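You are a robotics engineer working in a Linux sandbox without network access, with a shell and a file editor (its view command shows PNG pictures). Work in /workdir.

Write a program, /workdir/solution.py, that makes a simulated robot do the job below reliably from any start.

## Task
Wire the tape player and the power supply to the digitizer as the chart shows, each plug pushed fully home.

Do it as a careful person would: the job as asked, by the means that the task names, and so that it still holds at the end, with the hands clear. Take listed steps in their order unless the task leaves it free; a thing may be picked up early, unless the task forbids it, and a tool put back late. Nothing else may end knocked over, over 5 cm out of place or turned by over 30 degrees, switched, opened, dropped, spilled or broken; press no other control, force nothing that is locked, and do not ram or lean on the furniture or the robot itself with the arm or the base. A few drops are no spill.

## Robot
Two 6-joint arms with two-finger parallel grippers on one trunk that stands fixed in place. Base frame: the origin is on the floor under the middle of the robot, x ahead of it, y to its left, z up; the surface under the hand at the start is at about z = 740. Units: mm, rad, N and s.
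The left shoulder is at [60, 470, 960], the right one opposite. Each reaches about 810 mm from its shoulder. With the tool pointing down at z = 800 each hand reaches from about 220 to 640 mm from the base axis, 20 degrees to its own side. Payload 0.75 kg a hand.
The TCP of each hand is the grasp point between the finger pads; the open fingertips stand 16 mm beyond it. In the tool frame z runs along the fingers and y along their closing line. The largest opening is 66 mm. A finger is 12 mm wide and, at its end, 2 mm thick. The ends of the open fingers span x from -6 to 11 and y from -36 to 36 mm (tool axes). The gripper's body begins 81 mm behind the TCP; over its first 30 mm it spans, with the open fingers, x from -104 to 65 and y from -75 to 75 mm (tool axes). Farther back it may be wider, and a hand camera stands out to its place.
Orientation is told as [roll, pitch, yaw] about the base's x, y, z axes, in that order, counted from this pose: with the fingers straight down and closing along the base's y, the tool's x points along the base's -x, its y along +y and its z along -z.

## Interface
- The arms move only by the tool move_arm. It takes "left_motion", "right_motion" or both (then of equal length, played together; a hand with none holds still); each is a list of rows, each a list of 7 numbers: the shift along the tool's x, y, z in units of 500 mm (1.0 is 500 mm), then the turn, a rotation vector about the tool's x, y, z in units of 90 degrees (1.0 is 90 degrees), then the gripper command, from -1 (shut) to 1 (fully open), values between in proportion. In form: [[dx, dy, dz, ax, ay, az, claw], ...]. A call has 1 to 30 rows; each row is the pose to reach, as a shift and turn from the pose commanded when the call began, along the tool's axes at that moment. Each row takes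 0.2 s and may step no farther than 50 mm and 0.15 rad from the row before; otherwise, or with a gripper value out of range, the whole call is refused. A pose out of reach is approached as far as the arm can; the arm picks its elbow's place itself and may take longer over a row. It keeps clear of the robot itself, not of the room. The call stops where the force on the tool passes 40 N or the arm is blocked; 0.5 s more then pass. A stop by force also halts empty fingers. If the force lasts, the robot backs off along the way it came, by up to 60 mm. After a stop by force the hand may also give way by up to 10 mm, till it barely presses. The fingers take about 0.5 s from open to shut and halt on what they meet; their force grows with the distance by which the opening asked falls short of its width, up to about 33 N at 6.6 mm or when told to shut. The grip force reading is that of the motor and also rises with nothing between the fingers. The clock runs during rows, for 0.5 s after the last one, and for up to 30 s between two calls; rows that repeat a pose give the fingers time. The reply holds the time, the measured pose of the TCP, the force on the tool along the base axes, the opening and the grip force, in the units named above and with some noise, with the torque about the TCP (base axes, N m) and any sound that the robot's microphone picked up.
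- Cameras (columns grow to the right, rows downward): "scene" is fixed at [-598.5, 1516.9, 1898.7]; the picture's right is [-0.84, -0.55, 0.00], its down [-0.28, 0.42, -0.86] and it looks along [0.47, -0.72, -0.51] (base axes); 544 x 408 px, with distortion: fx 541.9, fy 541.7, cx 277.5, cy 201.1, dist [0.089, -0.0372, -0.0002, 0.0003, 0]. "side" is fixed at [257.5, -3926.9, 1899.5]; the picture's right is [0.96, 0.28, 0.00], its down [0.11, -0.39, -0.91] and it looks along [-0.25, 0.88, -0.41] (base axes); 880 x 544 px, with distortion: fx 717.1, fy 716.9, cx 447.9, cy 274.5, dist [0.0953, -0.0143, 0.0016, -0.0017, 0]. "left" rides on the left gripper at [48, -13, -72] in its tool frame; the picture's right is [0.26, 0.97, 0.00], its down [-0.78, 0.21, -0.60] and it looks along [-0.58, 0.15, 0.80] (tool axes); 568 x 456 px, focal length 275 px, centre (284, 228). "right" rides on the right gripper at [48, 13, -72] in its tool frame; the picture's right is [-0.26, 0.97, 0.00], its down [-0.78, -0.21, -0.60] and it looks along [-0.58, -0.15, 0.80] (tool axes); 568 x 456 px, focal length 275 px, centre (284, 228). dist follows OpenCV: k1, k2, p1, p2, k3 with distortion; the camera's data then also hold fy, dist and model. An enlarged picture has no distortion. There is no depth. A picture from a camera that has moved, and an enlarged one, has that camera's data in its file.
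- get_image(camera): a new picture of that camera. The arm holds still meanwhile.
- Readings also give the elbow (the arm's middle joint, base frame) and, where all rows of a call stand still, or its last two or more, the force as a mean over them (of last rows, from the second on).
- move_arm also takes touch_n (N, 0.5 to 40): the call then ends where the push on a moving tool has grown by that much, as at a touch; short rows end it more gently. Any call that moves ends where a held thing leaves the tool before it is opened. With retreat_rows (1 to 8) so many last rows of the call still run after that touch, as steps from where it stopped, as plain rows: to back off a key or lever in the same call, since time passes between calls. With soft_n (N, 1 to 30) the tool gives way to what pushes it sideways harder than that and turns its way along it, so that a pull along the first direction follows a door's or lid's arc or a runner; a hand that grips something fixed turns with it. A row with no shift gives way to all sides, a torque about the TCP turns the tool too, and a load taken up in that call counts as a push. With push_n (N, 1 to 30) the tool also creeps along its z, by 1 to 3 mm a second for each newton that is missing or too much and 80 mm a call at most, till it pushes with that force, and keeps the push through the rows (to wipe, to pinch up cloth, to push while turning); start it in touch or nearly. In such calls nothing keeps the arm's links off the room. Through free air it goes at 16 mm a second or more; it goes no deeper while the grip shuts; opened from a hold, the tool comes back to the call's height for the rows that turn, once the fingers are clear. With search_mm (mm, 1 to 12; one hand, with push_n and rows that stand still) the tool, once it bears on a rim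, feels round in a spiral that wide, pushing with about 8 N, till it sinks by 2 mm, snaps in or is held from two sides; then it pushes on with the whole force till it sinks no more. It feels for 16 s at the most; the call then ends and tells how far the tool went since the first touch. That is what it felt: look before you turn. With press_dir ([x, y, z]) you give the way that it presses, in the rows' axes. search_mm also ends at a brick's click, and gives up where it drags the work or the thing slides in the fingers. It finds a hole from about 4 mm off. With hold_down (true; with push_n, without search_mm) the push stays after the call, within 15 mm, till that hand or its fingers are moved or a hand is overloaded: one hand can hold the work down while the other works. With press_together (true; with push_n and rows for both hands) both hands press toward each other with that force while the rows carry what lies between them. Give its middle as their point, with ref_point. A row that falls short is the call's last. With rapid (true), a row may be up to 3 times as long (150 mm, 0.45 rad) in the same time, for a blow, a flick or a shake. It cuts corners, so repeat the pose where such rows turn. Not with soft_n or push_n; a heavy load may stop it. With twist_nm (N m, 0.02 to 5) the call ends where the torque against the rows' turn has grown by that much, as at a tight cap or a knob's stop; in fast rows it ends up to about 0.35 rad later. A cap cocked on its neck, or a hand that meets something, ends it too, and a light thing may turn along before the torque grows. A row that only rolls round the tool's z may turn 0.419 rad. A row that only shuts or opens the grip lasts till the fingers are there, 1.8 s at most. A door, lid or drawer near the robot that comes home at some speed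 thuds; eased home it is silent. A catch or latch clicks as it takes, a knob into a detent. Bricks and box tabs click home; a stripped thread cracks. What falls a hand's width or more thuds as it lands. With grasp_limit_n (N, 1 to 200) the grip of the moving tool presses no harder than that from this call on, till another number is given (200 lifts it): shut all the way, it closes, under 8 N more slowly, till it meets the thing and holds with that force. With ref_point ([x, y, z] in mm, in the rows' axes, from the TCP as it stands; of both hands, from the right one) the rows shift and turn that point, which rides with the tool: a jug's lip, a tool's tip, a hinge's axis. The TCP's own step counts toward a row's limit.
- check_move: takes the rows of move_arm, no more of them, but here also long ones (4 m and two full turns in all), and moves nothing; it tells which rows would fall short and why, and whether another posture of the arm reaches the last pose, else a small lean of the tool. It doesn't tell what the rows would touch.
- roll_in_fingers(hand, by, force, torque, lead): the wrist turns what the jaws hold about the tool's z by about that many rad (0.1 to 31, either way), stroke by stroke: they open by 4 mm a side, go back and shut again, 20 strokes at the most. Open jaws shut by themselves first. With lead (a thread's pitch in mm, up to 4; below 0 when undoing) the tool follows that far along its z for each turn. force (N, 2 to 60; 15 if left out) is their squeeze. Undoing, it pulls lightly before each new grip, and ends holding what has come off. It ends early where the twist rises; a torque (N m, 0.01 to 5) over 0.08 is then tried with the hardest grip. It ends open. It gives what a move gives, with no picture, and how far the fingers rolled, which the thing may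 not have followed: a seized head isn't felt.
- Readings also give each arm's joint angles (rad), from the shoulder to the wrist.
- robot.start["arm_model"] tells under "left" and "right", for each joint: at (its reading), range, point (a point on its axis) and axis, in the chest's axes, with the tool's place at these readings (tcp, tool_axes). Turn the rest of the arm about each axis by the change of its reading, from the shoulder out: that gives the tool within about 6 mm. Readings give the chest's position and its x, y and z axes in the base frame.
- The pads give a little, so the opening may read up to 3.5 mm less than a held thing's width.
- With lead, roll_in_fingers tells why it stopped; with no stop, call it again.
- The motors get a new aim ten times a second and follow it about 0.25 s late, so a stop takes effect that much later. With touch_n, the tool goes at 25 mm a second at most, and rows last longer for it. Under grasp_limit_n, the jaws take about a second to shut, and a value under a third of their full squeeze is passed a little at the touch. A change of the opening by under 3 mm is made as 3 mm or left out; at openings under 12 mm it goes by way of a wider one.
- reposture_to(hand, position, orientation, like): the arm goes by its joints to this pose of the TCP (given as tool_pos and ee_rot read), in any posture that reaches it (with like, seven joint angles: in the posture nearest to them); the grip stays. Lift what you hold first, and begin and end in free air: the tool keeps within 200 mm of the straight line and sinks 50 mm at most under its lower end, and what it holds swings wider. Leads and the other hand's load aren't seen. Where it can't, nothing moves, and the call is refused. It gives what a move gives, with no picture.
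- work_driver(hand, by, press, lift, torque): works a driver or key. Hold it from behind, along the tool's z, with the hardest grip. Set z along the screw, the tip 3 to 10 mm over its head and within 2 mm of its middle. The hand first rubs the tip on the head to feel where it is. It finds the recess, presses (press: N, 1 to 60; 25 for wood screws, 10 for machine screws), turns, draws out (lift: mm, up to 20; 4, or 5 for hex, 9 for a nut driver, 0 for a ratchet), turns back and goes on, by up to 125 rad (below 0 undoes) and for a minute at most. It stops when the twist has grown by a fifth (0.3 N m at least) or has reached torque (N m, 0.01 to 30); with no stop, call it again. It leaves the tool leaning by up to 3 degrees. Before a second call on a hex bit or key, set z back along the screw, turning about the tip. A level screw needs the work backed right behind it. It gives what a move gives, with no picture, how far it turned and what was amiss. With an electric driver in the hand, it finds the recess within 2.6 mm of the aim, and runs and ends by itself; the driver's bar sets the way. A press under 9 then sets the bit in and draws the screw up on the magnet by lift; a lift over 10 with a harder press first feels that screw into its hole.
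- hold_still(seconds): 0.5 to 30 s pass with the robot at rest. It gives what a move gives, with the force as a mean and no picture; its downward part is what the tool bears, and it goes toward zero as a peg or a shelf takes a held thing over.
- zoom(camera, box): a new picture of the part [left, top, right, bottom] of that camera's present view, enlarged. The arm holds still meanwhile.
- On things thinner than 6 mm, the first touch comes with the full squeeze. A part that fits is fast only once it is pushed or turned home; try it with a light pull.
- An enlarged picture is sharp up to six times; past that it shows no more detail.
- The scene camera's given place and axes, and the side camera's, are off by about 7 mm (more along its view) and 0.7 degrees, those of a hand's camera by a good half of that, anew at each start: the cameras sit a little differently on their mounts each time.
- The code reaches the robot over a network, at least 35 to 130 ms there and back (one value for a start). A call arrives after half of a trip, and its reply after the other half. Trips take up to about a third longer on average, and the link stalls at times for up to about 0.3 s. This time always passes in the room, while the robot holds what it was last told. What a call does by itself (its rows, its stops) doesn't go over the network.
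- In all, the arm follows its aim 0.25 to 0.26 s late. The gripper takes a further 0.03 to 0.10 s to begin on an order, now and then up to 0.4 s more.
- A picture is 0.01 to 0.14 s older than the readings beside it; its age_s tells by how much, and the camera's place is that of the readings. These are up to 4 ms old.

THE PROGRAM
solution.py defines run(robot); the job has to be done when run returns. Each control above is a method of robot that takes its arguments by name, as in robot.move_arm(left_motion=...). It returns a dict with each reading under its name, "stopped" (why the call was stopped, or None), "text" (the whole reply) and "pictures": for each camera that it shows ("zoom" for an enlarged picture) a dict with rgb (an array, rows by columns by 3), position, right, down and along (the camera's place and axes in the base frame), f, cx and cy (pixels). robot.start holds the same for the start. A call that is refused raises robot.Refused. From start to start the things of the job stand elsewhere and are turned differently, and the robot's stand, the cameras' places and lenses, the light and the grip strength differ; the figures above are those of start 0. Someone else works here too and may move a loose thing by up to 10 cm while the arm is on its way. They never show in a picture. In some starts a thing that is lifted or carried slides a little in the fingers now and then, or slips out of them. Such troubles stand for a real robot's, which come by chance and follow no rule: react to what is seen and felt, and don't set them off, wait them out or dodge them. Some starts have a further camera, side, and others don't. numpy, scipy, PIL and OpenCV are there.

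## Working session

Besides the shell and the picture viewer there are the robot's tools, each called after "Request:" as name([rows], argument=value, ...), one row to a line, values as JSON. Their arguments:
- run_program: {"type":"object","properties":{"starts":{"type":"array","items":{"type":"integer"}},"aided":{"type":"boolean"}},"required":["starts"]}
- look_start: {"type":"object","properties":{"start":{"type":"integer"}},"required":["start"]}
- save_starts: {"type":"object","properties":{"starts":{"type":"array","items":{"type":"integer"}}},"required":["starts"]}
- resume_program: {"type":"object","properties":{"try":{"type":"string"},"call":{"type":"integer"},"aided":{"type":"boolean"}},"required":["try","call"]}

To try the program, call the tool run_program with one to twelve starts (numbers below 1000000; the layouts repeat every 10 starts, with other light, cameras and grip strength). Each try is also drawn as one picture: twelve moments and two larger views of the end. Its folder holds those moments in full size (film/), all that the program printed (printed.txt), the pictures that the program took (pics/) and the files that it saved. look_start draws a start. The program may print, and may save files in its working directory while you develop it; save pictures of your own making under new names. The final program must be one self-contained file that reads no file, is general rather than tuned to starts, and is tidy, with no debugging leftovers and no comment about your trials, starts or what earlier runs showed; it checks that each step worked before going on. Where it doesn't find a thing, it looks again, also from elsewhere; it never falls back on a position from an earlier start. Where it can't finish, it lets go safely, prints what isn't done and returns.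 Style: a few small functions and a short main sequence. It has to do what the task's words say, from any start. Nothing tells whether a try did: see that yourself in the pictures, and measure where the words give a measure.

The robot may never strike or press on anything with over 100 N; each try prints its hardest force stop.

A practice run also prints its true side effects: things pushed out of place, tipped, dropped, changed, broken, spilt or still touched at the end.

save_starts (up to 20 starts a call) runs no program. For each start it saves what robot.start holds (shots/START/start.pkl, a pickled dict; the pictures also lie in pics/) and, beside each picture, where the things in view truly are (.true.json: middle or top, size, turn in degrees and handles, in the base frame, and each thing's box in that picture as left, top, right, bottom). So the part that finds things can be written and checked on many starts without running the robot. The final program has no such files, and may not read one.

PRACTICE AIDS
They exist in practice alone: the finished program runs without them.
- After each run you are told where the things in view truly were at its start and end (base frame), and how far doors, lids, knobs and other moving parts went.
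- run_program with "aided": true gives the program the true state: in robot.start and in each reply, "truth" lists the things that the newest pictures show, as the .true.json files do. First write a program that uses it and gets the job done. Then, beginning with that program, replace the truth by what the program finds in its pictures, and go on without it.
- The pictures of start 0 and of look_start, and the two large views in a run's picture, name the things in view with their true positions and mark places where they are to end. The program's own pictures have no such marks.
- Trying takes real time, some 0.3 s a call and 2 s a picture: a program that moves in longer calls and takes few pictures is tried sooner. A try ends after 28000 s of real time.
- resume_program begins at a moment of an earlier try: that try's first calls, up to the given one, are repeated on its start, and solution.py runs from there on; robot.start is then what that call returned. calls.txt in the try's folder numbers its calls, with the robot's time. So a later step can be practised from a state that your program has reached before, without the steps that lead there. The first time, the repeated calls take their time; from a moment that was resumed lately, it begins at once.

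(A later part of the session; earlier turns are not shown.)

```bash
cd /workdir && for s in 30 57 48; do echo "== $s"; grep -E "push|heard|JOB|steady|TROUBLE" runs/037_start$s/notes.txt | cut -c1-260 | head -45; done
```

```text
== 30
[88] JOB yellow [382.7 -67.4 745.5] left 24.0 digitizer
[121] steady right [ 0.2 -0.3 3.8] [ 7. 3.8 27.8]
[128] heard snap
[128] push 17.0 0 16.91 [1. 0.7] [0.8 2. ] 8.6,-0.0,-0.3 9.0,-0.2,-0.4 9.3,-0.3,-0.4 9.7,-0.2,-0.4 10.2,-0.2,-0.4 11.0,-0.0,-0.2 16.9,1.0,0.7
[145] JOB black [421.1 56.8 745.5] right 16.0 digitizer
[179] steady left [0.3 0.5 5.1] [ 7.3 -6. 24.9]
[186] push 17.0 0 12.99 [-0.9 1.7] [0.1 4.3] 6.4,0.1,-0.8 6.2,-0.1,-0.8 6.4,-0.0,-0.9 6.5,0.1,-0.8 6.7,0.1,-0.7 8.9,-0.2,0.3 13.0,-0.9,1.7
[209] push 19.0 0 14.49 [-0.6 1.9] [1.2 2.2] 5.8,-0.1,-0.7 5.9,-0.1,-0.7 6.1,-0.1,-0.7 6.3,-0.0,-0.5 7.0,-0.1,-0.4 9.2,-0.3,0.2 12.1,-0.3,1.2 14.5,-0.6,1.9
[231] push 19.0 0 14.57 [-0.9 1.4] [2. 0.2] 5.8,-0.1,-0.7 5.7,-0.1,-0.5 6.1,-0.1,-0.6 6.1,-0.0,-0.5 7.8,-0.5,0.5 9.5,-0.5,1.1 11.1,-0.6,1.2 14.6,-0.9,1.4
[253] steady left [ 0.7 -1. 5.1] [ 7.8 -7.8 27.5]
[262] push 21.0 0 14.18 [-1.4 1.8] [6.3 0.3] 5.0,-0.3,-1.1 5.1,-0.4,-1.1 5.3,-0.6,-0.9 5.8,-0.5,-0.8 6.1,-0.2,-0.7 9.8,-1.4,1.4 10.4,-1.3,1.9 11.6,-1.4,1.6 14.2,-1.4,1.8
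[287] push 21.0 0 13.79 [-1.6 1.4] [2.7 2.1] 5.8,-0.0,-0.6 5.9,-0.1,-0.6 6.1,-0.0,-0.6 6.5,0.0,-0.7 6.7,0.0,-0.6 7.7,-0.1,-0.4 10.5,-1.1,1.0 12.2,-1.4,0.9 13.8,-1.6,1.4
[312] push 21.0 0 13.32 [-0.4 0.8] [2.6 2. ] 4.7,-0.4,-0.3 5.0,-0.3,-0.4 5.4,-0.2,-0.3 6.4,-0.3,-0.4 6.8,-0.3,-0.3 7.6,-0.2,-0.3 8.2,-0.2,-0.3 11.1,-0.5,0.6 13.3,-0.4,0.8
[315] heard snap
[322] JOB white [326.8 -91.1 745.5] right 24.0 digitizer
[348] steady left [ 1. -0.4 3. ] [ 0. -0.1 23.3]
[354] heard snap
[354] push 15.0 0 12.68 [-0.2 -0. ] [0.1 0.5] 9.4,0.1,-0.0 9.4,-0.1,-0.2 9.6,-0.1,-0.2 10.1,-0.1,-0.2 10.4,-0.0,-0.1 12.7,-0.2,-0.0
[369] JOB red [ 367.7 -159.7 745.5] right 24.0 digitizer
[398] steady left [ 0.8 -1.1 2.9] [ 9.5 -8.1 25.3]
[406] heard snap
[406] push 19.0 0 15.13 [-0. -0.] [1.2 3.5] 9.5,-0.1,-0.5 10.1,-0.2,-0.6 10.3,-0.3,-0.6 10.7,-0.1,-0.5 10.9,-0.1,-0.5 11.1,-0.2,-0.4 13.6,-0.3,-0.2 15.1,-0.0,-0.0
[421] JOB black [ 454.6 -358.2 745.5] right 24.0 power supply
[457] heard snap
[457] push 17.0 0.8 10.63 [-2.5 -0.3] [ 0.8 -2.5] 5.1,-0.1,-0.3 5.1,-0.1,-0.4 5.2,-0.1,-0.4 5.7,-0.2,-0.6 5.9,-0.1,-0.5 6.2,-0.1,-0.6 10.6,-2.5,-0.3
[462] JOB yellow [366.2 36.8 745.5] left 16.0 tape player
[481] TROUBLE the yellow plug is not held well
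[484] JOB yellow [399.4 106.2 745.5] left 24.0 tape player
[517] heard snap
[517] push 19.0 0 14.34 [-0.1 -0.1] [0.9 1.1] 8.4,-0.1,-0.2 8.6,-0.1,-0.2 8.7,-0.3,-0.1 9.3,-0.3,-0.0 9.8,-0.0,-0.1 10.2,-0.0,-0.1 10.6,0.0,-0.3 14.3,-0.1,-0.1
[522] JOB white [381.1 329.3 745.5] left 24.0 tape player
[550] heard snap
[550] push 17.0 0 13.97 [0.4 0.2] [-1.1 0.1] 8.1,0.2,-0.1 8.4,0.2,-0.2 9.0,0.3,0.1 9.4,0.2,0.0 9.9,0.1,0.0 10.5,0.0,0.1 14.0,0.4,0.2
[555] JOB red [309.4 355.9 745.5] left 24.0 tape player
[601] heard snap
[601] push 17.0 0 13.81 [0.2 0.4] [-1.1 -2.5] 7.6,0.0,0.4 8.2,0.3,0.5 8.3,0.4,0.5 8.6,0.1,0.1 8.9,0.2,0.2 10.1,0.0,0.3 13.8,0.2,0.4
== 57
[93] JOB black [424.4 71.9 745.2] right 24.0 digitizer
[118] steady left [ 1.3 -1.1 2.3] [ 8.4 -10.8 26.8]
[127] push 21.0 0 14.64 [-0.6 2.6] [3.3 1. ] 7.0,-0.4,-1.2 7.6,-0.4,-0.8 7.7,-0.4,-0.5 7.9,-0.4,-0.4 8.1,-0.3,-0.3 9.6,-0.3,0.6 10.3,-0.4,1.1 11.6,-0.4,1.3 14.6,-0.6,2.6
[161] push 19.0 0 13.32 [-0.2 1.9] [ 0.6 -0.1] 6.0,-0.3,-0.7 6.6,-0.2,-0.7 6.9,-0.0,-0.7 7.5,0.3,-0.5 9.0,0.2,0.3 10.8,-0.1,1.4 11.5,-0.1,1.5 13.3,-0.2,1.9
[184] heard snap
[184] push 17.0 0 10.82 [-0. 1.3] [0.1 2.1] 5.7,-0.1,-0.4 6.0,-0.1,-0.5 6.2,-0.0,-0.6 6.6,0.2,-0.7 6.9,0.2,-0.5 9.4,-0.0,0.8 10.8,-0.0,1.3
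[194] JOB yellow [494.2 15.7 745.2] left 24.0 digitizer
[226] steady right [ 0.8 -0.7 3.7] [ 7.6 4.7 26.9]
[233] heard snap
[233] push 17.0 0 14.64 [0.7 0.6] [-2. 0.7] 8.4,0.3,-0.2 8.7,0.3,-0.3 9.4,0.2,-0.3 9.9,0.3,-0.2 10.3,0.2,-0.1 11.9,0.5,0.4 14.6,0.7,0.6
[246] JOB white [ 297.1 -257.7 745.2] right 24.0 digitizer
[279] steady left [2.6 0.5 1.8] [ 7. -3.1 26.8]
[285] heard snap
[285] push 15.0 0 13.87 [-0. 0.2] [-1.2 0.7] 9.8,-0.1,-0.2 9.8,0.1,-0.2 9.9,0.2,-0.1 10.2,0.3,-0.2 10.3,0.6,-0.3 13.9,-0.0,0.2
[297] JOB red [ 474.7 -176.3 745.2] right 24.0 digitizer
[331] steady left [ 2.1 -1.7 4.5] [ 9.9 -6.4 26.4]
[338] heard snap
[338] push 17.0 0 13.83 [0.4 0. ] [-1.7 1.3] 9.1,0.0,-0.2 9.3,0.2,-0.2 9.6,0.2,-0.3 10.2,0.4,-0.3 10.3,0.4,-0.3 10.7,0.5,-0.2 13.8,0.4,0.0
[353] JOB black [ 366.5 -329.9 745.2] right 24.0 power supply
[386] heard snap
[386] push 15.0 0.8 10.34 [-0. -0.1] [ 1.2 -3.9] 5.4,-0.2,-0.2 5.5,-0.2,-0.2 5.6,-0.1,-0.3 6.3,-0.3,-0.1 8.5,-0.2,0.0 10.3,-0.0,-0.1
[391] JOB yellow [431.6 330.7 745.2] left 24.0 tape player
[428] heard snap
[428] push 17.0 0 13.59 [0.2 0.4] [0.2 1.1] 8.2,-0.1,-0.1 8.2,-0.1,-0.2 8.7,-0.1,-0.4 9.1,0.0,-0.0 9.3,0.0,-0.2 9.8,0.1,-0.2 13.6,0.2,0.4
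[433] JOB white [313.6 253.1 745.2] left 24.0 tape player
[474] heard snap
[474] push 19.0 0 11.67 [0.2 0.3] [1.4 0.2] 7.6,-0.4,-0.0 7.8,-0.2,-0.0 7.9,-0.2,0.0 8.0,-0.2,-0.0 8.4,-0.1,-0.1 8.6,-0.1,-0.0 8.8,0.1,-0.1 11.7,0.2,0.3
[479] JOB red [416.8 345.5 745.2] left 24.0 tape player
[509] heard snap
[509] push 15.0 0 12.05 [0.3 0.2] [-1.1 -1.3] 7.6,0.1,0.4 7.5,0.1,0.3 7.8,0.1,0.2 8.6,0.3,0.1 9.1,0.4,0.1 12.0,0.3,0.2
== 48
[91] JOB black [512.4 -27.1 746.3] right 24.0 digitizer
[119] heard snap
[119] push 13.0 0.8 10.48 [ 0.1 -1.1] [-0.6 -0.5] 5.0,-0.0,-0.6 5.3,0.1,-0.7 5.7,0.3,-0.8 5.9,0.2,-0.8 10.5,0.1,-1.1
[134] JOB yellow [ 328.6 -322.9 746.3] right 16.0 digitizer
[165] push 13.0 0.8 17.69 [1. 0.5] [ 0. -3.7] 8.1,-0.1,0.1 8.4,-0.1,-0.0 8.6,-0.0,-0.2 11.7,0.4,-0.2 17.7,1.0,0.5
[187] push 15.0 0.3 31.48 [0.2 1.8] [-1.8 -4. ] 7.6,-0.1,0.2 7.8,-0.2,0.2 8.8,-0.0,0.4 13.4,0.9,1.0 16.7,1.3,0.2 31.5,0.2,1.8
[211] push 19.0 1.2 17.68 [ 1.6 -0. ] [ -1.5 -10.8] 8.3,-0.2,0.3 8.3,-0.2,0.3 8.3,-0.2,0.3 8.7,-0.1,-0.2 9.9,0.2,-0.2 12.2,0.8,0.3 16.5,1.4,0.1 17.7,1.6,-0.0
[235] push 21.0 0.8 17.3 [1.4 0.6] [ -5.3 -10.1] 8.9,-0.4,0.0 9.0,-0.3,-0.1 10.3,-0.2,0.2 11.5,0.4,0.3 13.4,1.3,0.7 14.9,1.5,0.7 15.0,1.6,0.5 15.1,1.7,0.5 17.3,1.4,0.6
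[259] push 15.0 0.3 23.76 [1.3 1.1] [-1.2 -3.2] 7.9,-0.1,0.2 8.0,-0.1,0.1 8.2,0.1,-0.2 9.9,0.4,0.3 14.9,1.1,1.1 23.8,1.3,1.1
[285] push 19.0 1.2 21.33 [1. 0.2] [-0.8 -9.3] 7.9,-0.1,0.0 8.1,-0.2,-0.1 8.4,0.0,0.0 9.2,-0.1,-0.1 10.4,0.2,0.1 12.1,0.5,0.1 12.3,0.7,-0.4 21.3,1.0,0.2
[308] push 17.0 0.8 20.9 [2.5 0.7] [-2.8 -6.4] 9.0,-0.3,-0.1 9.1,-0.3,-0.1 9.1,-0.3,-0.2 11.0,0.6,0.0 13.0,1.4,0.4 16.5,2.0,0.7 20.9,2.5,0.7
[327] push 13.0 0.3 18.87 [2.7 0.9] [-0.5 -3.5] 7.9,-0.0,0.4 8.3,0.2,0.4 9.5,0.1,0.5 10.7,0.5,0.6 18.9,2.7,0.9
[352] push 15.0 1.2 17.85 [2. 0.4] [ 0.4 -7.1] 8.1,-0.2,-0.1 8.4,-0.2,-0.0 8.6,-0.1,-0.0 9.4,-0.1,-0.1 12.5,0.5,0.2 17.8,2.0,0.4
[373] push 15.0 0.8 18.95 [1.9 0.8] [ 0.8 -3.9] 9.1,-0.2,-0.2 9.0,-0.3,-0.3 9.0,-0.2,-0.2 10.8,0.1,-0.2 11.0,0.0,-0.1 18.9,1.9,0.8
[405] push 15.0 0.3 24.84 [2.1 0.8] [-2.9 -1.6] 7.8,-0.1,-0.1 8.2,0.1,-0.2 9.1,0.1,-0.3 12.6,1.1,0.3 16.8,1.9,0.2 24.8,2.1,0.8
[432] push 15.0 1.2 19.45 [ 1.7 -0.6] [-1.5 -7.2] 8.3,-0.1,-0.2 8.4,0.0,-0.2 8.7,-0.0,-0.3 11.8,0.5,0.6 15.5,1.4,0.1 19.5,1.7,-0.6
[454] push 17.0 0.8 20.25 [1.4 1.9] [-3.3 -6.8] 7.5,0.2,-0.1 7.4,0.2,-0.1 7.4,0.2,-0.0 7.4,0.3,-0.3 10.8,0.9,0.7 12.9,1.2,1.0 20.3,1.4,1.9
[474] push 13.0 0.3 18.35 [2.2 1.1] [-0.2 -1.8] 8.2,-0.0,0.0 8.4,-0.2,-0.1 8.4,-0.2,-0.1 12.1,0.7,0.4 18.4,2.2,1.1
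[502] push 21.0 1.2 27.03 [0.1 0.1] [ -1.3 -13.4] 8.2,-0.0,0.0 8.3,-0.1,0.2 8.4,-0.0,-0.0 8.8,0.0,0.1 10.0,0.2,0.4 11.5,0.4,0.9 12.7,0.5,0.5 15.8,0.4,0.5 27.0,0.1,0.1
[525] push 13.0 0.8 18.04 [1.2 1.6] [ 1.2 -4.2] 8.9,-0.4,-0.3 8.9,-0.5,-0.3 9.3,-0.4,-0.1 12.0,0.2,0.9 18.0,1.2,1.6
[546] push 13.0 0.3 21.03 [2.2 1.3] [-0.9 -0.8] 8.2,0.2,-0.3 8.2,-0.0,-0.2 8.3,-0.1,-0.3 14.0,0.8,0.5 21.0,2.2,1.3
[596] push 15.0 1.2 24.67 [ 2.2 -0.1] [-1.4 -4.3] 7.8,0.1,-0.4 7.9,0.1,-0.6 8.0,0.1,-0.4 9.0,0.2,-0.5 14.8,1.0,-0.3 24.7,2.2,-0.1
[617] push 15.0 0.8 21.92 [1.5 0.4] [-0.4 -5.4] 9.1,-0.3,-0.2 8.9,-0.2,-0.2 9.2,-0.1,-0.1 11.3,0.1,0.3 16.2,0.9,0.8 21.9,1.5,0.4
[642] push 13.0 0.3 18.72 [1.3 1.1] [-2.7 -5.1] 9.7,0.2,0.7 10.0,0.3,0.8 12.9,1.0,1.0 14.5,1.2,1.0 18.7,1.3,1.1
[662] push 13.0 1.2 20.13 [1.4 0.4] [ 0.6 -5.6] 8.3,-0.1,0.0 8.6,-0.1,0.1 8.8,-0.2,-0.1 8.9,-0.1,-0.2 20.1,1.4,0.4
[684] push 13.0 0.8 23.34 [2.3 1.1] [-1.1 -3.8] 9.0,0.1,-0.3 9.0,0.0,-0.3 9.3,-0.0,-0.3 13.9,1.1,0.8 23.3,2.3,1.1
[714] push 15.0 0.3 23.81 [-0.2 -0.8] [-6.3 -8. ] 13.4,1.6,1.3 13.5,1.6,1.4 15.6,1.2,1.2 15.6,1.1,1.1 17.0,0.9,0.9 23.8,-0.2,-0.8
[736] push 15.0 1.2 18.3 [ 1.1 -0.3] [-0.9 -9. ] 8.7,0.0,0.6 9.0,0.1,0.5 8.9,0.1,0.4 8.9,0.3,0.2 12.3,0.4,-0.0 18.3,1.1,-0.3
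[759] push 13.0 0.8 18.56 [2.4 0.7] [-0.9 -5.6] 8.4,-0.2,0.1 8.2,-0.3,0.2 8.8,0.2,0.3 12.5,1.3,0.8 18.6,2.4,0.7
[786] push 15.0 0.3 24.0 [2.6 0.6] [-2.7 -5. ] 9.1,0.5,0.7 9.2,0.5,0.6 9.2,0.4,0.6 9.9,0.3,0.8 13.6,1.0,0.5 24.0,2.6,0.6
[805] push 13.0 1.2 25.02 [ 1.9 -0.1] [ 0.2 -3.3] 7.6,-0.3,-0.7 7.9,-0.3,-0.8 10.9,0.1,-0.5 15.8,0.7,-0.1 25.0,1.9,-0.1
[834] push 15.0 0.8 22.49 [ 2.8 -0.1] [-1.4 -5. ] 8.0,-0.2,0.1 8.2,-0.2,0.1 8.5,-0.2,0.1 11.4,0.6,-0.1 15.2,1.6,-0.1 22.5,2.8,-0.1
[869] push 17.0 0.3 20.81 [ 1.9 -0.5] [-5.3 -6. ] 7.8,-0.2,0.2 8.8,0.3,0.7 10.9,1.3,1.2 11.0,1.2,1.2 11.4,1.1,0.7 16.1,1.9,0.1 20.8,1.9,-0.5
[900] push 17.0 1.2 20.95 [ 0.5 -1.4] [-2.2 -9.7] 8.6,0.2,0.7 8.6,0.2,0.5 8.5,0.3,0.5 8.6,0.3,0.4 10.6,0.8,-0.1 15.0,0.6,-1.0 20.9,0.5,-1.4
[926] push 13.0 0.8 17.26 [ 2.7 -0.6] [ 1.2 -3.5] 8.3,-0.3,-0.1 8.3,-0.2,-0.1 8.4,-0.2,-0.3 8.8,-0.3,-0.1 17.3,2.7,-0.6
[969] push 13.0 0.3 18.76 [ 3.9 -0.1] [-2.1 -1. ] 8.7,-0.1,0.1 8.8,0.1,0.0 9.2,0.4,0.2 13.5,2.2,-0.2 18.8,3.9,-0.1
[982] TROUBLE the yellow plug did not go into the digitizer
[1001] JOB white [ 305.2 -154.7 746.3] right 42.0 digitizer
[1026] TROUBLE the white plug can't go into the digitizer as it is held
[1051] JOB white [ 569.7 -402.5 746.3] right 42.0 digitizer
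[1074] TROUBLE the white plug can't go into the digitizer as it is held
[1074] JOB red [ 209.4 -215.2 746.3] right 33.0 False
[1074] TROUBLE no arm can look there
[1077] TROUBLE no arm can look there
[1077] JOB white [ 517.5 -285. 746.3] right 24.0 False
```

```bash
cd /workdir && for s in 31 32 33 34; do echo "== $s"; python3 dev/nn.py runs/037_start$s | cut -c1-420 | head -60; done
```

```text
== 31
[58] calibration 46 2 10 739 find(156,0.92,0.6,d=-25,41)
[99] JOB yellow [ 359 -174 745] right 24 digitizer find roll0 -14.6 -2.6 3.6 5.4 8.1 SNAP p17d1:15.4 14.5
[143] JOB black [433 66 745] right 24 digitizer find roll-10 -11.9 -3.3 2.5 4.1 5.3 STEADYl(1,-1,5;F26) p15:14.7(-3,-0) 6.7<9> h0.6 1.6 1.7 -2.7 1.9 4.5 p19:16.4(-2,0) 7.0<10> -1.1(0,-2) -0.3(0,-2) -3.5 2.1 4.0 6.0 p15:13.7 7.8<7> gap[dig b]4.0 |[231] AGAIN black digitizer right| gap[dig b]4.0 5.8 STEADYl(2,-2,5;F26) p17:13.7(-1,3) 6.5(-0,-1)<8> -0.4(1,-3) -0.2(1,-3) -3.7 3.3 5.1 p15:14.5(-1,3) h0.5 11.6(1,2)<4>
[281] JOB red [ 261 -357 745] right 24 digitizer find roll-10 -13.5 -2.5 4.0 5.9 9.1 STEADYl(2,-1,5;F26) SNAP p23:20.2 16.0<6>
[341] PULL white [ 433 -152 745] right [ 434 -125 745] 24 [-79 36 0 ] |[347] pinch 4.8| |[355] pulled 4.8|
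[376] PULL white [ 354 -124 745] right [368 -91 745] 24 [-32 61 0 ] |[384] pinch 1.9| |[391] pulled 1.9|
[402] JOB white [313 -64 749] right 24 digitizer |[407] pick 39.4 0.0 0.0| |[415] descended 2.25 [-0.6 1. 1.5]| find roll0 -14.0 -2.9 2.8 5.9 8.4 STEADYl(0,-2,2;F25) SNAP p19:15.1 14.1
[462] JOB black [ 273 -333 745] right 24 power supply |[466] pick 24.0 -10.0 0.0| find roll-10 -13.6 -2.7 3.4 5.8 SNAP p15d1:23.2(-4,-1) 11.9<11>
[496] JOB yellow [424 168 745] left 24 tape player |[500] pick 24.0 -10.0 0.0| find roll0 -13.1 -3.4 -2.8 2.4 4.0 7.4 p25:13.0 10.0 -0.2(-2,-0) -0.2(-2,-0) -3.0 2.6 4.2 7.1 8.0 p25:12.2 11.6 11.4 -0.8(-2,1) -0.9(-2,1) -2.2 2.9 4.3 7.4 SNAP p19:13.9 13.8
[595] JOB red [386 186 745] left 24 tape player find roll10 -12.3 -2.9 3.1 4.6 7.3 SNAP p21:14.2 13.6
[635] JOB white [364 290 745] left 24 tape player find roll10 -12.3 -3.3 3.0 5.2 8.8 SNAP p15:14.3 13.5 gap[tap r]0.2 gap[tap w]0.5 gap[tap y]0.4 |[679] gap: box unclear 59 0.67| find gap[dig y]-0.0 gap[dig w]0.1 gap[dig r]-0.5 gap[dig b]-1.8q0.14 gap[dig b]-1.5q0.13 gap[dig b]-1.2q0.14 gap[pow b]-0.6 gap[dig b]-1.5q0.12 gap[dig b]-1.2q0.14 gap[dig b]-1.1q0.14
[817] PULL black [ 279 -171 745] right [ 315 -186 745] 24 [ 98 -20 0 ] |[825] pinch 1.9| |[834] pulled 1.9| gap[dig b]-1.6q0.11 gap[dig b]-1.4q0.11 gap[dig b]-1.1q0.14
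[912] PULL black [ 310 -270 745] right [ 342 -247 745] 24 [71 79 0 ] |[920] pinch 0.0| |[920] TROUBLE the fingers missed the black lead| gap[dig b]-1.5q0.12 gap[dig b]-1.3q0.13 gap[dig b]-1.1q0.13
[995] PULL black [ 361 -337 745] right [ 367 -280 745] 24 [ 27 133 0 ] |[1001] descended 2.0 [-2.6 -1.2 0.4]| |[1002] pinch 0.0| |[1002] TROUBLE the fingers missed the black lead| gap[dig b]-1.4q0.1 gap[dig b]-1.2q0.14 gap[dig b]-1.0q0.14
[1066] PULL black [ 155 -275 745] right [ 352 -212 745] 24 [100 -13 0 ] |[1072] pinch 1.9| |[1081] pulled 1.9| gap[dig b]-1.6q0.11 gap[dig b]-1.4q0.14 gap[dig b]-1.1q0.13
[1164] PULL black [ 378 -355 745] right [ 407 -285 745] 24 [-71 137 0 ] |[1171] descended 1.52 [0.9 0.9 0.9]| |[1172] !! move_arm stopped in row 1 (right hand): the force on the tool passed | |[1172] TROUBLE stopped in row 1 (right hand): the force on the tool passed its limit| gap[dig b]-1.4q0.11 gap[dig b]-1.3q0.14 gap[dig b]-1.1q0.14
[1245] PULL black [ 380 -150 745] right [ 396 -171 745] 24 [-60 -54 0 ] |[1251] pinch 2.9| |[1259] pulled 2.9| gap[dig b]-1.4q0.12 gap[dig b]-1.3q0.15 gap[dig b]-1.1q0.13
[1300] JOB black [ 423 -123 745] right 16 digitizer |[1302] TROUBLE the black plug does not lie as it did|
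[1333] PULL black [ 423 -123 745] right [ 320 -158 745] 24 [ -23 -107 0 ] |[1338] pinch 2.9| |[1348] pulled 2.9|
[1355] JOB black [ 351 -160 747] right 24 digitizer |[1357] pick 24.0 -10.0 0.0| find roll-10 -13.0 -2.6 4.3 5.6 STEADYl(0,-1,5;F26) p15:14.7(-1,2) 7.1(-1,-2)<7> 1.9 2.2 -3.5 -4.0 3.0 4.3 6.1 p19:12.8(-0,2) 7.8<6> 0.5(-0,-2) 1.5(-0,-2) -4.2 3.4 4.6 6.7 p23:12.6 h0.6 8.6<4> gap[tap r]0.2 gap[tap w]0.5 gap[tap y]0.4 gap[dig y]-0.6 gap[dig w]0.3 gap[dig r]-0.4 gap[dig b]4.3 |[1464] AGAIN black digitizer right| gap[dig b
cpu 229 s, 546 pictures
== 32
[59] calibration 52 3 8 739 find(143,0.89,0.55,d=10,33)
[119] JOB yellow [ 247 -210 746] right 24 digitizer |[122] pick 32.01 -10.0 0.0| find roll0 -13.4 -2.5 2.0 4.2 7.5 p15d1:18.8 9.4<17> 9.2 -0.6(0,3) -0.3(0,3) -3.7(1,2) -4.2 3.0 7.5 p13d0:20.8 9.8<14> -2.3(-1,-1) -2.5(-1,-1) -2.9 2.6 7.3 p13d1:17.3 9.1<9> gap[dig y]4.8 |[202] AGAIN yellow digitizer left| gap[dig y]5.3 |[213] descended 1.51 [-0.4 -0.5 1. ]| 8.8 STEADYr(-2,-0,4;F28) SNAP p23:12.4 13.4
[255] JOB white [215 -56 746] right 24 digitizer |[258] pick 39.4 -20.0 0.0| |[266] descended 3.52 [2.3 0.4 2.2]| find roll0 -14.7 -3.6 2.2 4.1 7.6 p17d1:20.3 8.6<11> 7.1 -4.6(1,0) -4.3(1,0) -3.4 2.0 2.2 2.7 |[310] !! move_arm stopped in row 5 (right hand): the held thing left the tool;| |[311] TROUBLE stopped in row 5 (right hand): the held thing left the tool; the comm|
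[341] JOB red [ 305 -115 746] right 24 digitizer |[346] pick 24.0 -20.0 0.0| find roll0 -12.9 -3.4(2,2) -3.3 2.6 4.6 7.6 SNAP p17d1:21.1 13.8<10>
[411] JOB black [ 242 -276 746] right 42 digitizer |[415] pick 32.01 -10.0 0.0| find roll0 -10.2 -2.9 4.4 5.7 p13d1:16.9 8.5<10>
[459] PULL white [ 446 -136 754] right [ 427 -110 746] 24 [-149 -17 0 ] |[465] pinch 1.9| |[478] pulled 1.9|
[510] PULL white [ 289 -171 753] right [ 292 -187 746] 24 [62 98 0 ] |[517] pinch 11.8| |[527] pulled 11.8|
[538] JOB white [354 -75 750] right 24 digitizer |[542] pick 24.0 0.0 -0.16| find roll0 -14.2 -3.6 0.3 0.7 2.1 3.1 6.4 p19d1:25.1 6.3<20> 5.4 -2.7 -2.6 -3.0 -0.8 0.2 2.2 5.2 5.6 p19d0:21.5 6.6<15> -2.4(1,2) -2.6(1,2) -2.9 -0.7 -0.5 -0.1 2.6 7.2 p21d1:28.4 h0.5 8.8<25> |[638] gap: box unclear 10 0.1| find(283,0.82,0.6,d=22,-2) gap[dig w]5.6 |[642] AGAIN white digitizer right| gap[dig w]5.0 7.6 p19d1:26.5 8.5<17> -2.6(
[816] JOB black [426 -40 746] right 24 power supply |[820] TROUBLE the black plug does not lie as it did|
[836] JOB black [ 416 -187 746] right 24 power supply find roll0 -12.2 -3.2 2.5 4.4 4.7 SNAP p17d1:10.5 9.9
[871] JOB yellow [555 111 746] left 33 tape player |[875] TROUBLE the yellow plug does not lie as it did|
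[875] JOB yellow [539 84 746] left 33 tape player |[877] pick 39.4 0.0 0.0| |[883] descended 4.28 [-1. 1.4 -2.9]| h0.6 |[886] laying down [394.4 -69. 746.4] -25.26| |[891] TROUBLE the yellow plug can't go into the tape player as it is held|
[909] JOB white [456 -70 750] left 33 tape player |[913] pick 24.0 -10.0 0.0| find roll0 -9.6<-2> -4.3 3.1 4.1 5.4 6.4 6.5 |[951] !! move_arm stopped in row 1 (left hand): the force on the tool passed i| |[954] TROUBLE stopped in row 1 (left hand): the force on the tool passed its limit | gap[tap w]7.4 |[956] AGAIN white tape player left| gap[tap w]7.4 |[967] descended 12.26 [ 1.2 -1.3 8.5]| |[967] TROUBLE the finger
[1064] JOB yellow [389 -41 746] right 24 tape player find roll38 -10.4 -3.0 3.0 7.3 7.7 p25:8.2 8.6 1.1(-0,-1) 1.2(-0,-1) -2.5(-1,-2) -2.8(1,3) -2.7 1.8 1.9 3.7 8.4 SNAP p15:13.8 13.1
[1141] JOB white [400 -7 746] left 33 tape player find roll0 -11.4<-2> -3.8 2.3 3.5 3.8 4.2 6.7 p25:9.0 8.2 0.9 0.7 -2.0 3.7 6.2 7.7 SNAP p25:12.5 12.5
[1219] JOB red [523 190 746] left 33 tape player find roll0 -11.5 -3.7 3.1 5.2 5.6 5.6 5.5 |[1260] !! move_arm stopped in row 1 (left hand): the force on the tool passed i| |[1263] TROUBLE stopped in row 1 (left hand): the force on the tool passed its limit | gap[tap r]8.0 |[1265] AGAIN red tape player left| gap[tap r]8.1 |[1276] descended 13.49 [ 1.6 -0.9 9.4]| |[1276] TROUBLE the fingers did not get down| gap[tap r
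[1463] JOB black [501 -76 748] right 24 digitizer h0.5 find roll0 -13.3 -3.5 -3.0 1.7 3.1 4.3 4.7 p15d1:16.3(-3,-2) 5.1<11> -4.5(1,-0) -4.1 -7.6 -7.6 |[1514] laying down [ 452.8 -187.2 746.4] -57.61| |[1519] TROUBLE the black plug did not go into the digitizer|
[1522] JOB black [ 452 -203 746] right 24 digitizer find roll0 -12.2 -3.1 3.1 4.4 5.1 p13d1:13.8 7.8<8> -0.1(-1,-2) -1.1 -3.4 2.9 4.7 6.3 p13d0:13.4 7.1(-1,-1)<6> -3.0(-0,-2) -2.3(-1,-2) -4.1 3.8 6.4 p15d1:18.1 h0.6 8.6<10>
[1597] JOB red [417 74 746] left 33 tape player find roll0 -12.6 -4.4 2.7 2.7 5.3 7.6 9.1 SNAP p9:10.9 10.9 gap[tap r]1.8q0.69 gap[tap w]2.6 |[1642] AGAIN white tape player left| gap[tap w]1.5 12.5 |[1659] !! move_arm stopped in row 1 (left hand): the force on the tool passed i| |[1662] TROUBLE stopped in row 1 (left hand): the force on the tool passed its limit | gap[tap y]1.8 gap[dig y]0.9 gap[dig w]1.0 gap[dig r]1
cpu 290 s, 646 pictures
== 33
[58] calibration 50 3 8 743 find(132,0.78,0.6,d=-47,47)
[109] JOB yellow [363 88 752] left 33 digitizer |[114] TROUBLE the yellow plug does not lie as it did|
[114] JOB black [460 188 749] left 42 digitizer find roll-10 -13.2 -3.3 1.6 2.9 3.4 3.5 4.0 STEADYr(1,-0,3;F32) SNAP p13:9.3 7.2
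[167] JOB red [282 -62 749] right 24 digitizer |[170] pick 39.4 0.0 0.0| find roll0 -12.8 -3.2 3.6 6.9 9.7 STEADYl(2,1,5;F22) p19:27.7(-2,1) h0.5 13.5(-1,1)<16> h0.5 16.0(-1,1)<12> h0.5 10.4(-2,3)<4> h0.5 9.9(-2,3) h0.5 -1.1(-2,2) -1.5 -3.4 0.7 1.7 4.5 8.1 SNAP p15:14.3 14.2
[248] JOB white [215 -17 749] left 33 digitizer |[254] !! move_arm stopped in row 3 (left hand): the held thing left the tool; | |[254] TROUBLE stopped in row 3 (left hand): the held thing left the tool; the comma|
[271] JOB yellow [370 25 749] left 33 digitizer find roll0 -12.8 -3.7 3.0 4.0 4.2 6.6 7.9 STEADYr(1,1,5;F26) p25:11.3 9.6 0.4 0.4 -3.6 2.6 3.7 5.8 7.7 p25:11.0 9.6 0.6 0.2 -3.7(-0,2) -3.6 3.0 6.4 8.4 SNAP p17:14.0 13.6
[388] JOB white [215 -17 749] left 33 digitizer find(168,0.69,0.6,d=-1,0) roll-10 -12.8 -3.4 3.1 |[412] !! move_arm stopped in row 5 (left hand): the held thing left the tool; | |[415] TROUBLE stopped in row 5 (left hand): the held thing left the tool; the comma| |[419] gap: box unclear 47 0.49| find(238,0.65,0.6,d=-0,0) |[423] gap: box unclear 63 0.62| find(229,0.63,0.6,d=-0,0) |[427] gap: box unclear 86 0.69| find(
[466] JOB white [646 242 754] left 33 digitizer find roll-10 -9.8 -1.7(-5,9) -3.1(-6,9) -3.7(-5,9) -4.0(-5,9) -3.1(-6,8) -3.5(-6,9) |[512] laying down [336.1 29.6 749.9] 9.9| |[517] TROUBLE the white plug did not go into the digitizer|
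[544] JOB white [338 42 749] right 24 digitizer |[554] descended 1.72 [-0.1 -0.4 -1.2]| find roll0 -17.2 -8.9 h0.6 -5.6(2,3) h0.6 -4.2(0,6) h0.5 -5.6(1,2) h0.6 -4.6(1,2) h0.6 -3.6(1,2) |[598] laying down [394.4 88.7 749.9] 56.56| |[603] TROUBLE the white plug did not go into the digitizer|
[613] JOB white [443 -53 753] right 24 digitizer |[615] pick 24.0 0.0 -0.31| find roll0 -12.7 -3.5(1,2) -3.2 2.5 7.0 7.6 p19d1:20.0 9.8<14> -0.9 -0.9 -4.8(4,3) -2.8(2,3) -3.8 1.1 0.9 1.0 2.8 6.3 p19d0:27.1 7.4<22> 7.0 -2.5 -2.5 -2.6(0,2) -4.0(-2,-2) -3.0(1,2) -3.7(0,-1) -3.3 2.4 6.5 7.5 p25d1:18.0 8.4<9> |[747] gap: box unclear 52 0.65| find(244,0.67,0.6,d=-1,-0) gap[dig w]5.7 |[751] AGAIN white digitizer right| gap[
[1007] JOB black [ 272 -134 749] right 24 power supply |[1011] pick 39.4 -20.0 0.0| |[1017] descended 4.84 [ 2.2 -1.8 3.1]| find roll0 -16.2<2> -3.0 3.5 4.9 p21d1:22.8 SNAP 11.0(-1,-2)<13>
[1047] JOB yellow [675 227 749] left 42 tape player |[1051] TROUBLE the yellow plug does not lie as it did|
[1051] JOB white [404 88 749] left 42 tape player find roll0 -12.9 -3.7 -2.8 2.5 4.4 6.4 7.3 |[1095] !! move_arm stopped in row 1 (left hand): the force on the tool passed i| |[1098] TROUBLE stopped in row 1 (left hand): the force on the tool passed its limit | gap[tap w]6.3 |[1100] AGAIN white tape player left| gap[tap w]5.3 |[1111] descended 8.14 [ 2. -0.4 5.6]| |[1111] TROUBLE the fingers did not get down| gap[tap
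[1178] JOB yellow [658 213 749] left 42 tape player |[1180] pick 39.4 0.0 0.0| |[1188] descended 10.29 [ 1.8 -1.1 7.1]| |[1188] TROUBLE the fingers did not get down|
[1199] PULL yellow [657 213 749] left [644 185 749] 46 [-133 -37 0 ] |[1208] descended 11.77 [ 2.4 -1.7 8.1]| |[1208] TROUBLE the fingers did not get down|
[1211] JOB yellow [658 213 749] left 42 tape player |[1213] pick 39.4 0.0 0.0| |[1222] descended 9.79 [ 2. -1.2 6.8]| |[1222] TROUBLE the fingers did not get down|
[1228] JOB red [633 221 749] left 42 tape player |[1230] pick 32.01 -10.0 0.0| |[1239] descended 4.46 [ 0.4 -0.9 3.1]| find roll0 -13.8 -0.2(0,7) -2.8(-1,4) -3.0(-1,3) -2.9(1,3) -2.5(1,2) -3.1(1,4) |[1283] laying down [472.2 108.4 749.9] 5.89| |[1288] TROUBLE the red plug did not go into the tape player|
[1291] JOB yellow [630 191 749] left 42 tape player |[1293] pick 32.01 0.0 0.0| find roll0 -11.8 -3.0(1,3) -2.3(-1,4) -3.3 -3.6 0.7(1,4) -5.7(1,2) -2.9(-1,5) -3.2(0,3) -2.6(-1,3) -3.1(1,6) -3.5(2,2) -3.4(-0,2) 1.8(0,6) -3.8(-0,8) -3.6 -3.1(1,3) -1.9(0,2) -4.2(0,-2) 1.2(-1,5) -5.2(-0,4) -1.1(2,7) -2.3(1,2) -2.2(1,2) -2.7(2,3) -3.6 1.3(1,6) -4.3(1,5) -3.0(-1,2) -2.9 1.1(-1,5) |[1426] laying down [452.8 -88.7 749.9] -36
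[1452] JOB yellow [479 -84 757] right 24 tape player |[1454] pick 24.0 0.0 -0.35| |[1463] descended 6.89 [1.4 1.4 4.7]| |[1463] TROUBLE the fingers did not get down|
[1469] JOB yellow [484 -81 760] right 24 tape player |[1471] pick 24.0 0.0 -0.32| |[1475] TROUBLE the right arm can't reach|
[1481] JOB yellow [486 -82 752] left 42 tape player |[1485] pick 39.4 0.0 -0.17| |[1494] descended 1.69 [0.2 0.1 1.2]| h0.5 find roll38 -13.7 -3.7 0.9(6,-9) -5.5(-2,-5) -3.7(2,1) -3.6 h0.6 3.8(3,2) -4.2(-2,1) -4.5 h0.6 2.4(2,-0) h0.4 6.4(5,-3) h0.5 -6.0 h0.5 -1.9(2,-0) h0.5 4.0(1,3) h0.5 -5.3 h0.5 -3.9 h0.5 4.3(-1,2) h0.5 7.1(-2,6) |[1550] laying down [394.4 -49.3 749.9] 0.51| |[1555] TROUBLE the yellow plug did not 
cpu 229 s, 442 pictures
== 34
[59] calibration 49 2 9 736 find(165,0.94,0.6,d=-17,22)
[111] JOB yellow [358 -36 743] left 33 digitizer |[113] pick 32.01 0.0 0.0| find roll0 -11.8 -3.2 3.5 6.1 8.0 STEADYr(2,2,6;F29) SNAP p25:14.7 14.6
[179] JOB red [ 310 -118 743] right 24 digitizer |[183] pick 24.0 -10.0 0.0| |[189] descended 1.64 [0.2 0.2 1.1]| find roll0 -13.0 -3.1 3.3 4.9 7.6 STEADYl(1,-1,6;F22) SNAP p15:13.1 14.2
[242] JOB white [218 -33 743] right 24 digitizer |[247] pick 32.01 -20.0 0.0| |[255] descended 5.06 [ 3. -1.2 3.2]| find roll0 -16.5<2> -1.7 2.8 7.5 p17d1:19.6 8.4<13> -1.6 -1.6 -3.4 2.5 4.0 7.5 p15d0:17.3 SNAP 13.6<7>
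[329] JOB black [ 243 -177 743] right 24 digitizer |[332] pick 32.01 -20.0 0.0| |[340] descended 5.31 [ 1.7 -2.2 3.5]| find roll0 -15.0 -2.0 2.9 4.8 STEADYl(1,-1,7;F24) SNAP p15:13.3 11.7
[383] JOB yellow [601 216 743] left 42 tape player find roll0 -11.9 -3.7 3.5 5.0 7.4 SNAP p21:13.9 14.1
[430] JOB white [513 280 743] left 42 tape player find roll0 -12.1 -2.9 3.2 5.6 7.0 9.4 |[465] !! move_arm stopped in row 1 (left hand): the force on the tool passed i| |[468] TROUBLE stopped in row 1 (left hand): the force on the tool passed its limit | gap[tap w]6.5 |[470] AGAIN white tape player left| gap[tap w]6.4 |[481] descended 7.28 [ 0.9 -0.9 5.1]| |[481] TROUBLE the fingers did not get down| gap[tap w]6.2 |[
[572] PULL black [525 -4 743] right [500 -13 743] 24 [-87 23 0 ] |[581] descended 2.32 [0.3 0.9 1.6]| |[582] pinch 6.0| |[591] pulled 6.0|
[597] JOB black [440 17 743] right 24 power supply find roll-30 -12.8 -1.5 1.5 3.1 3.3 3.9 4.3 SNAP p15d1:8.8 8.8
[643] PULL white [613 74 743] left [579 76 743] 24 [-87 32 0 ] |[652] descended 2.12 [ 0.2 -1.1 1.4]| |[653] pinch 11.4| |[654] drag held back 0.0| |[655] pulled 11.4|
[661] JOB white [584 75 743] left 42 tape player |[663] pick 24.0 -10.0 0.0| |[669] descended 1.84 [ 0.6 -0.6 1.2]| find roll0 -11.4 -3.2 2.7 4.3 6.1 8.5 |[700] !! move_arm stopped in row 1 (left hand): the force on the tool passed i| |[703] TROUBLE stopped in row 1 (left hand): the force on the tool passed its limit | gap[tap w]3.3 |[705] AGAIN white tape player left| gap[tap w]3.4 |[716] descended 12.11 [ 1.4 -1.4 
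cpu 105 s, 237 pictures
```

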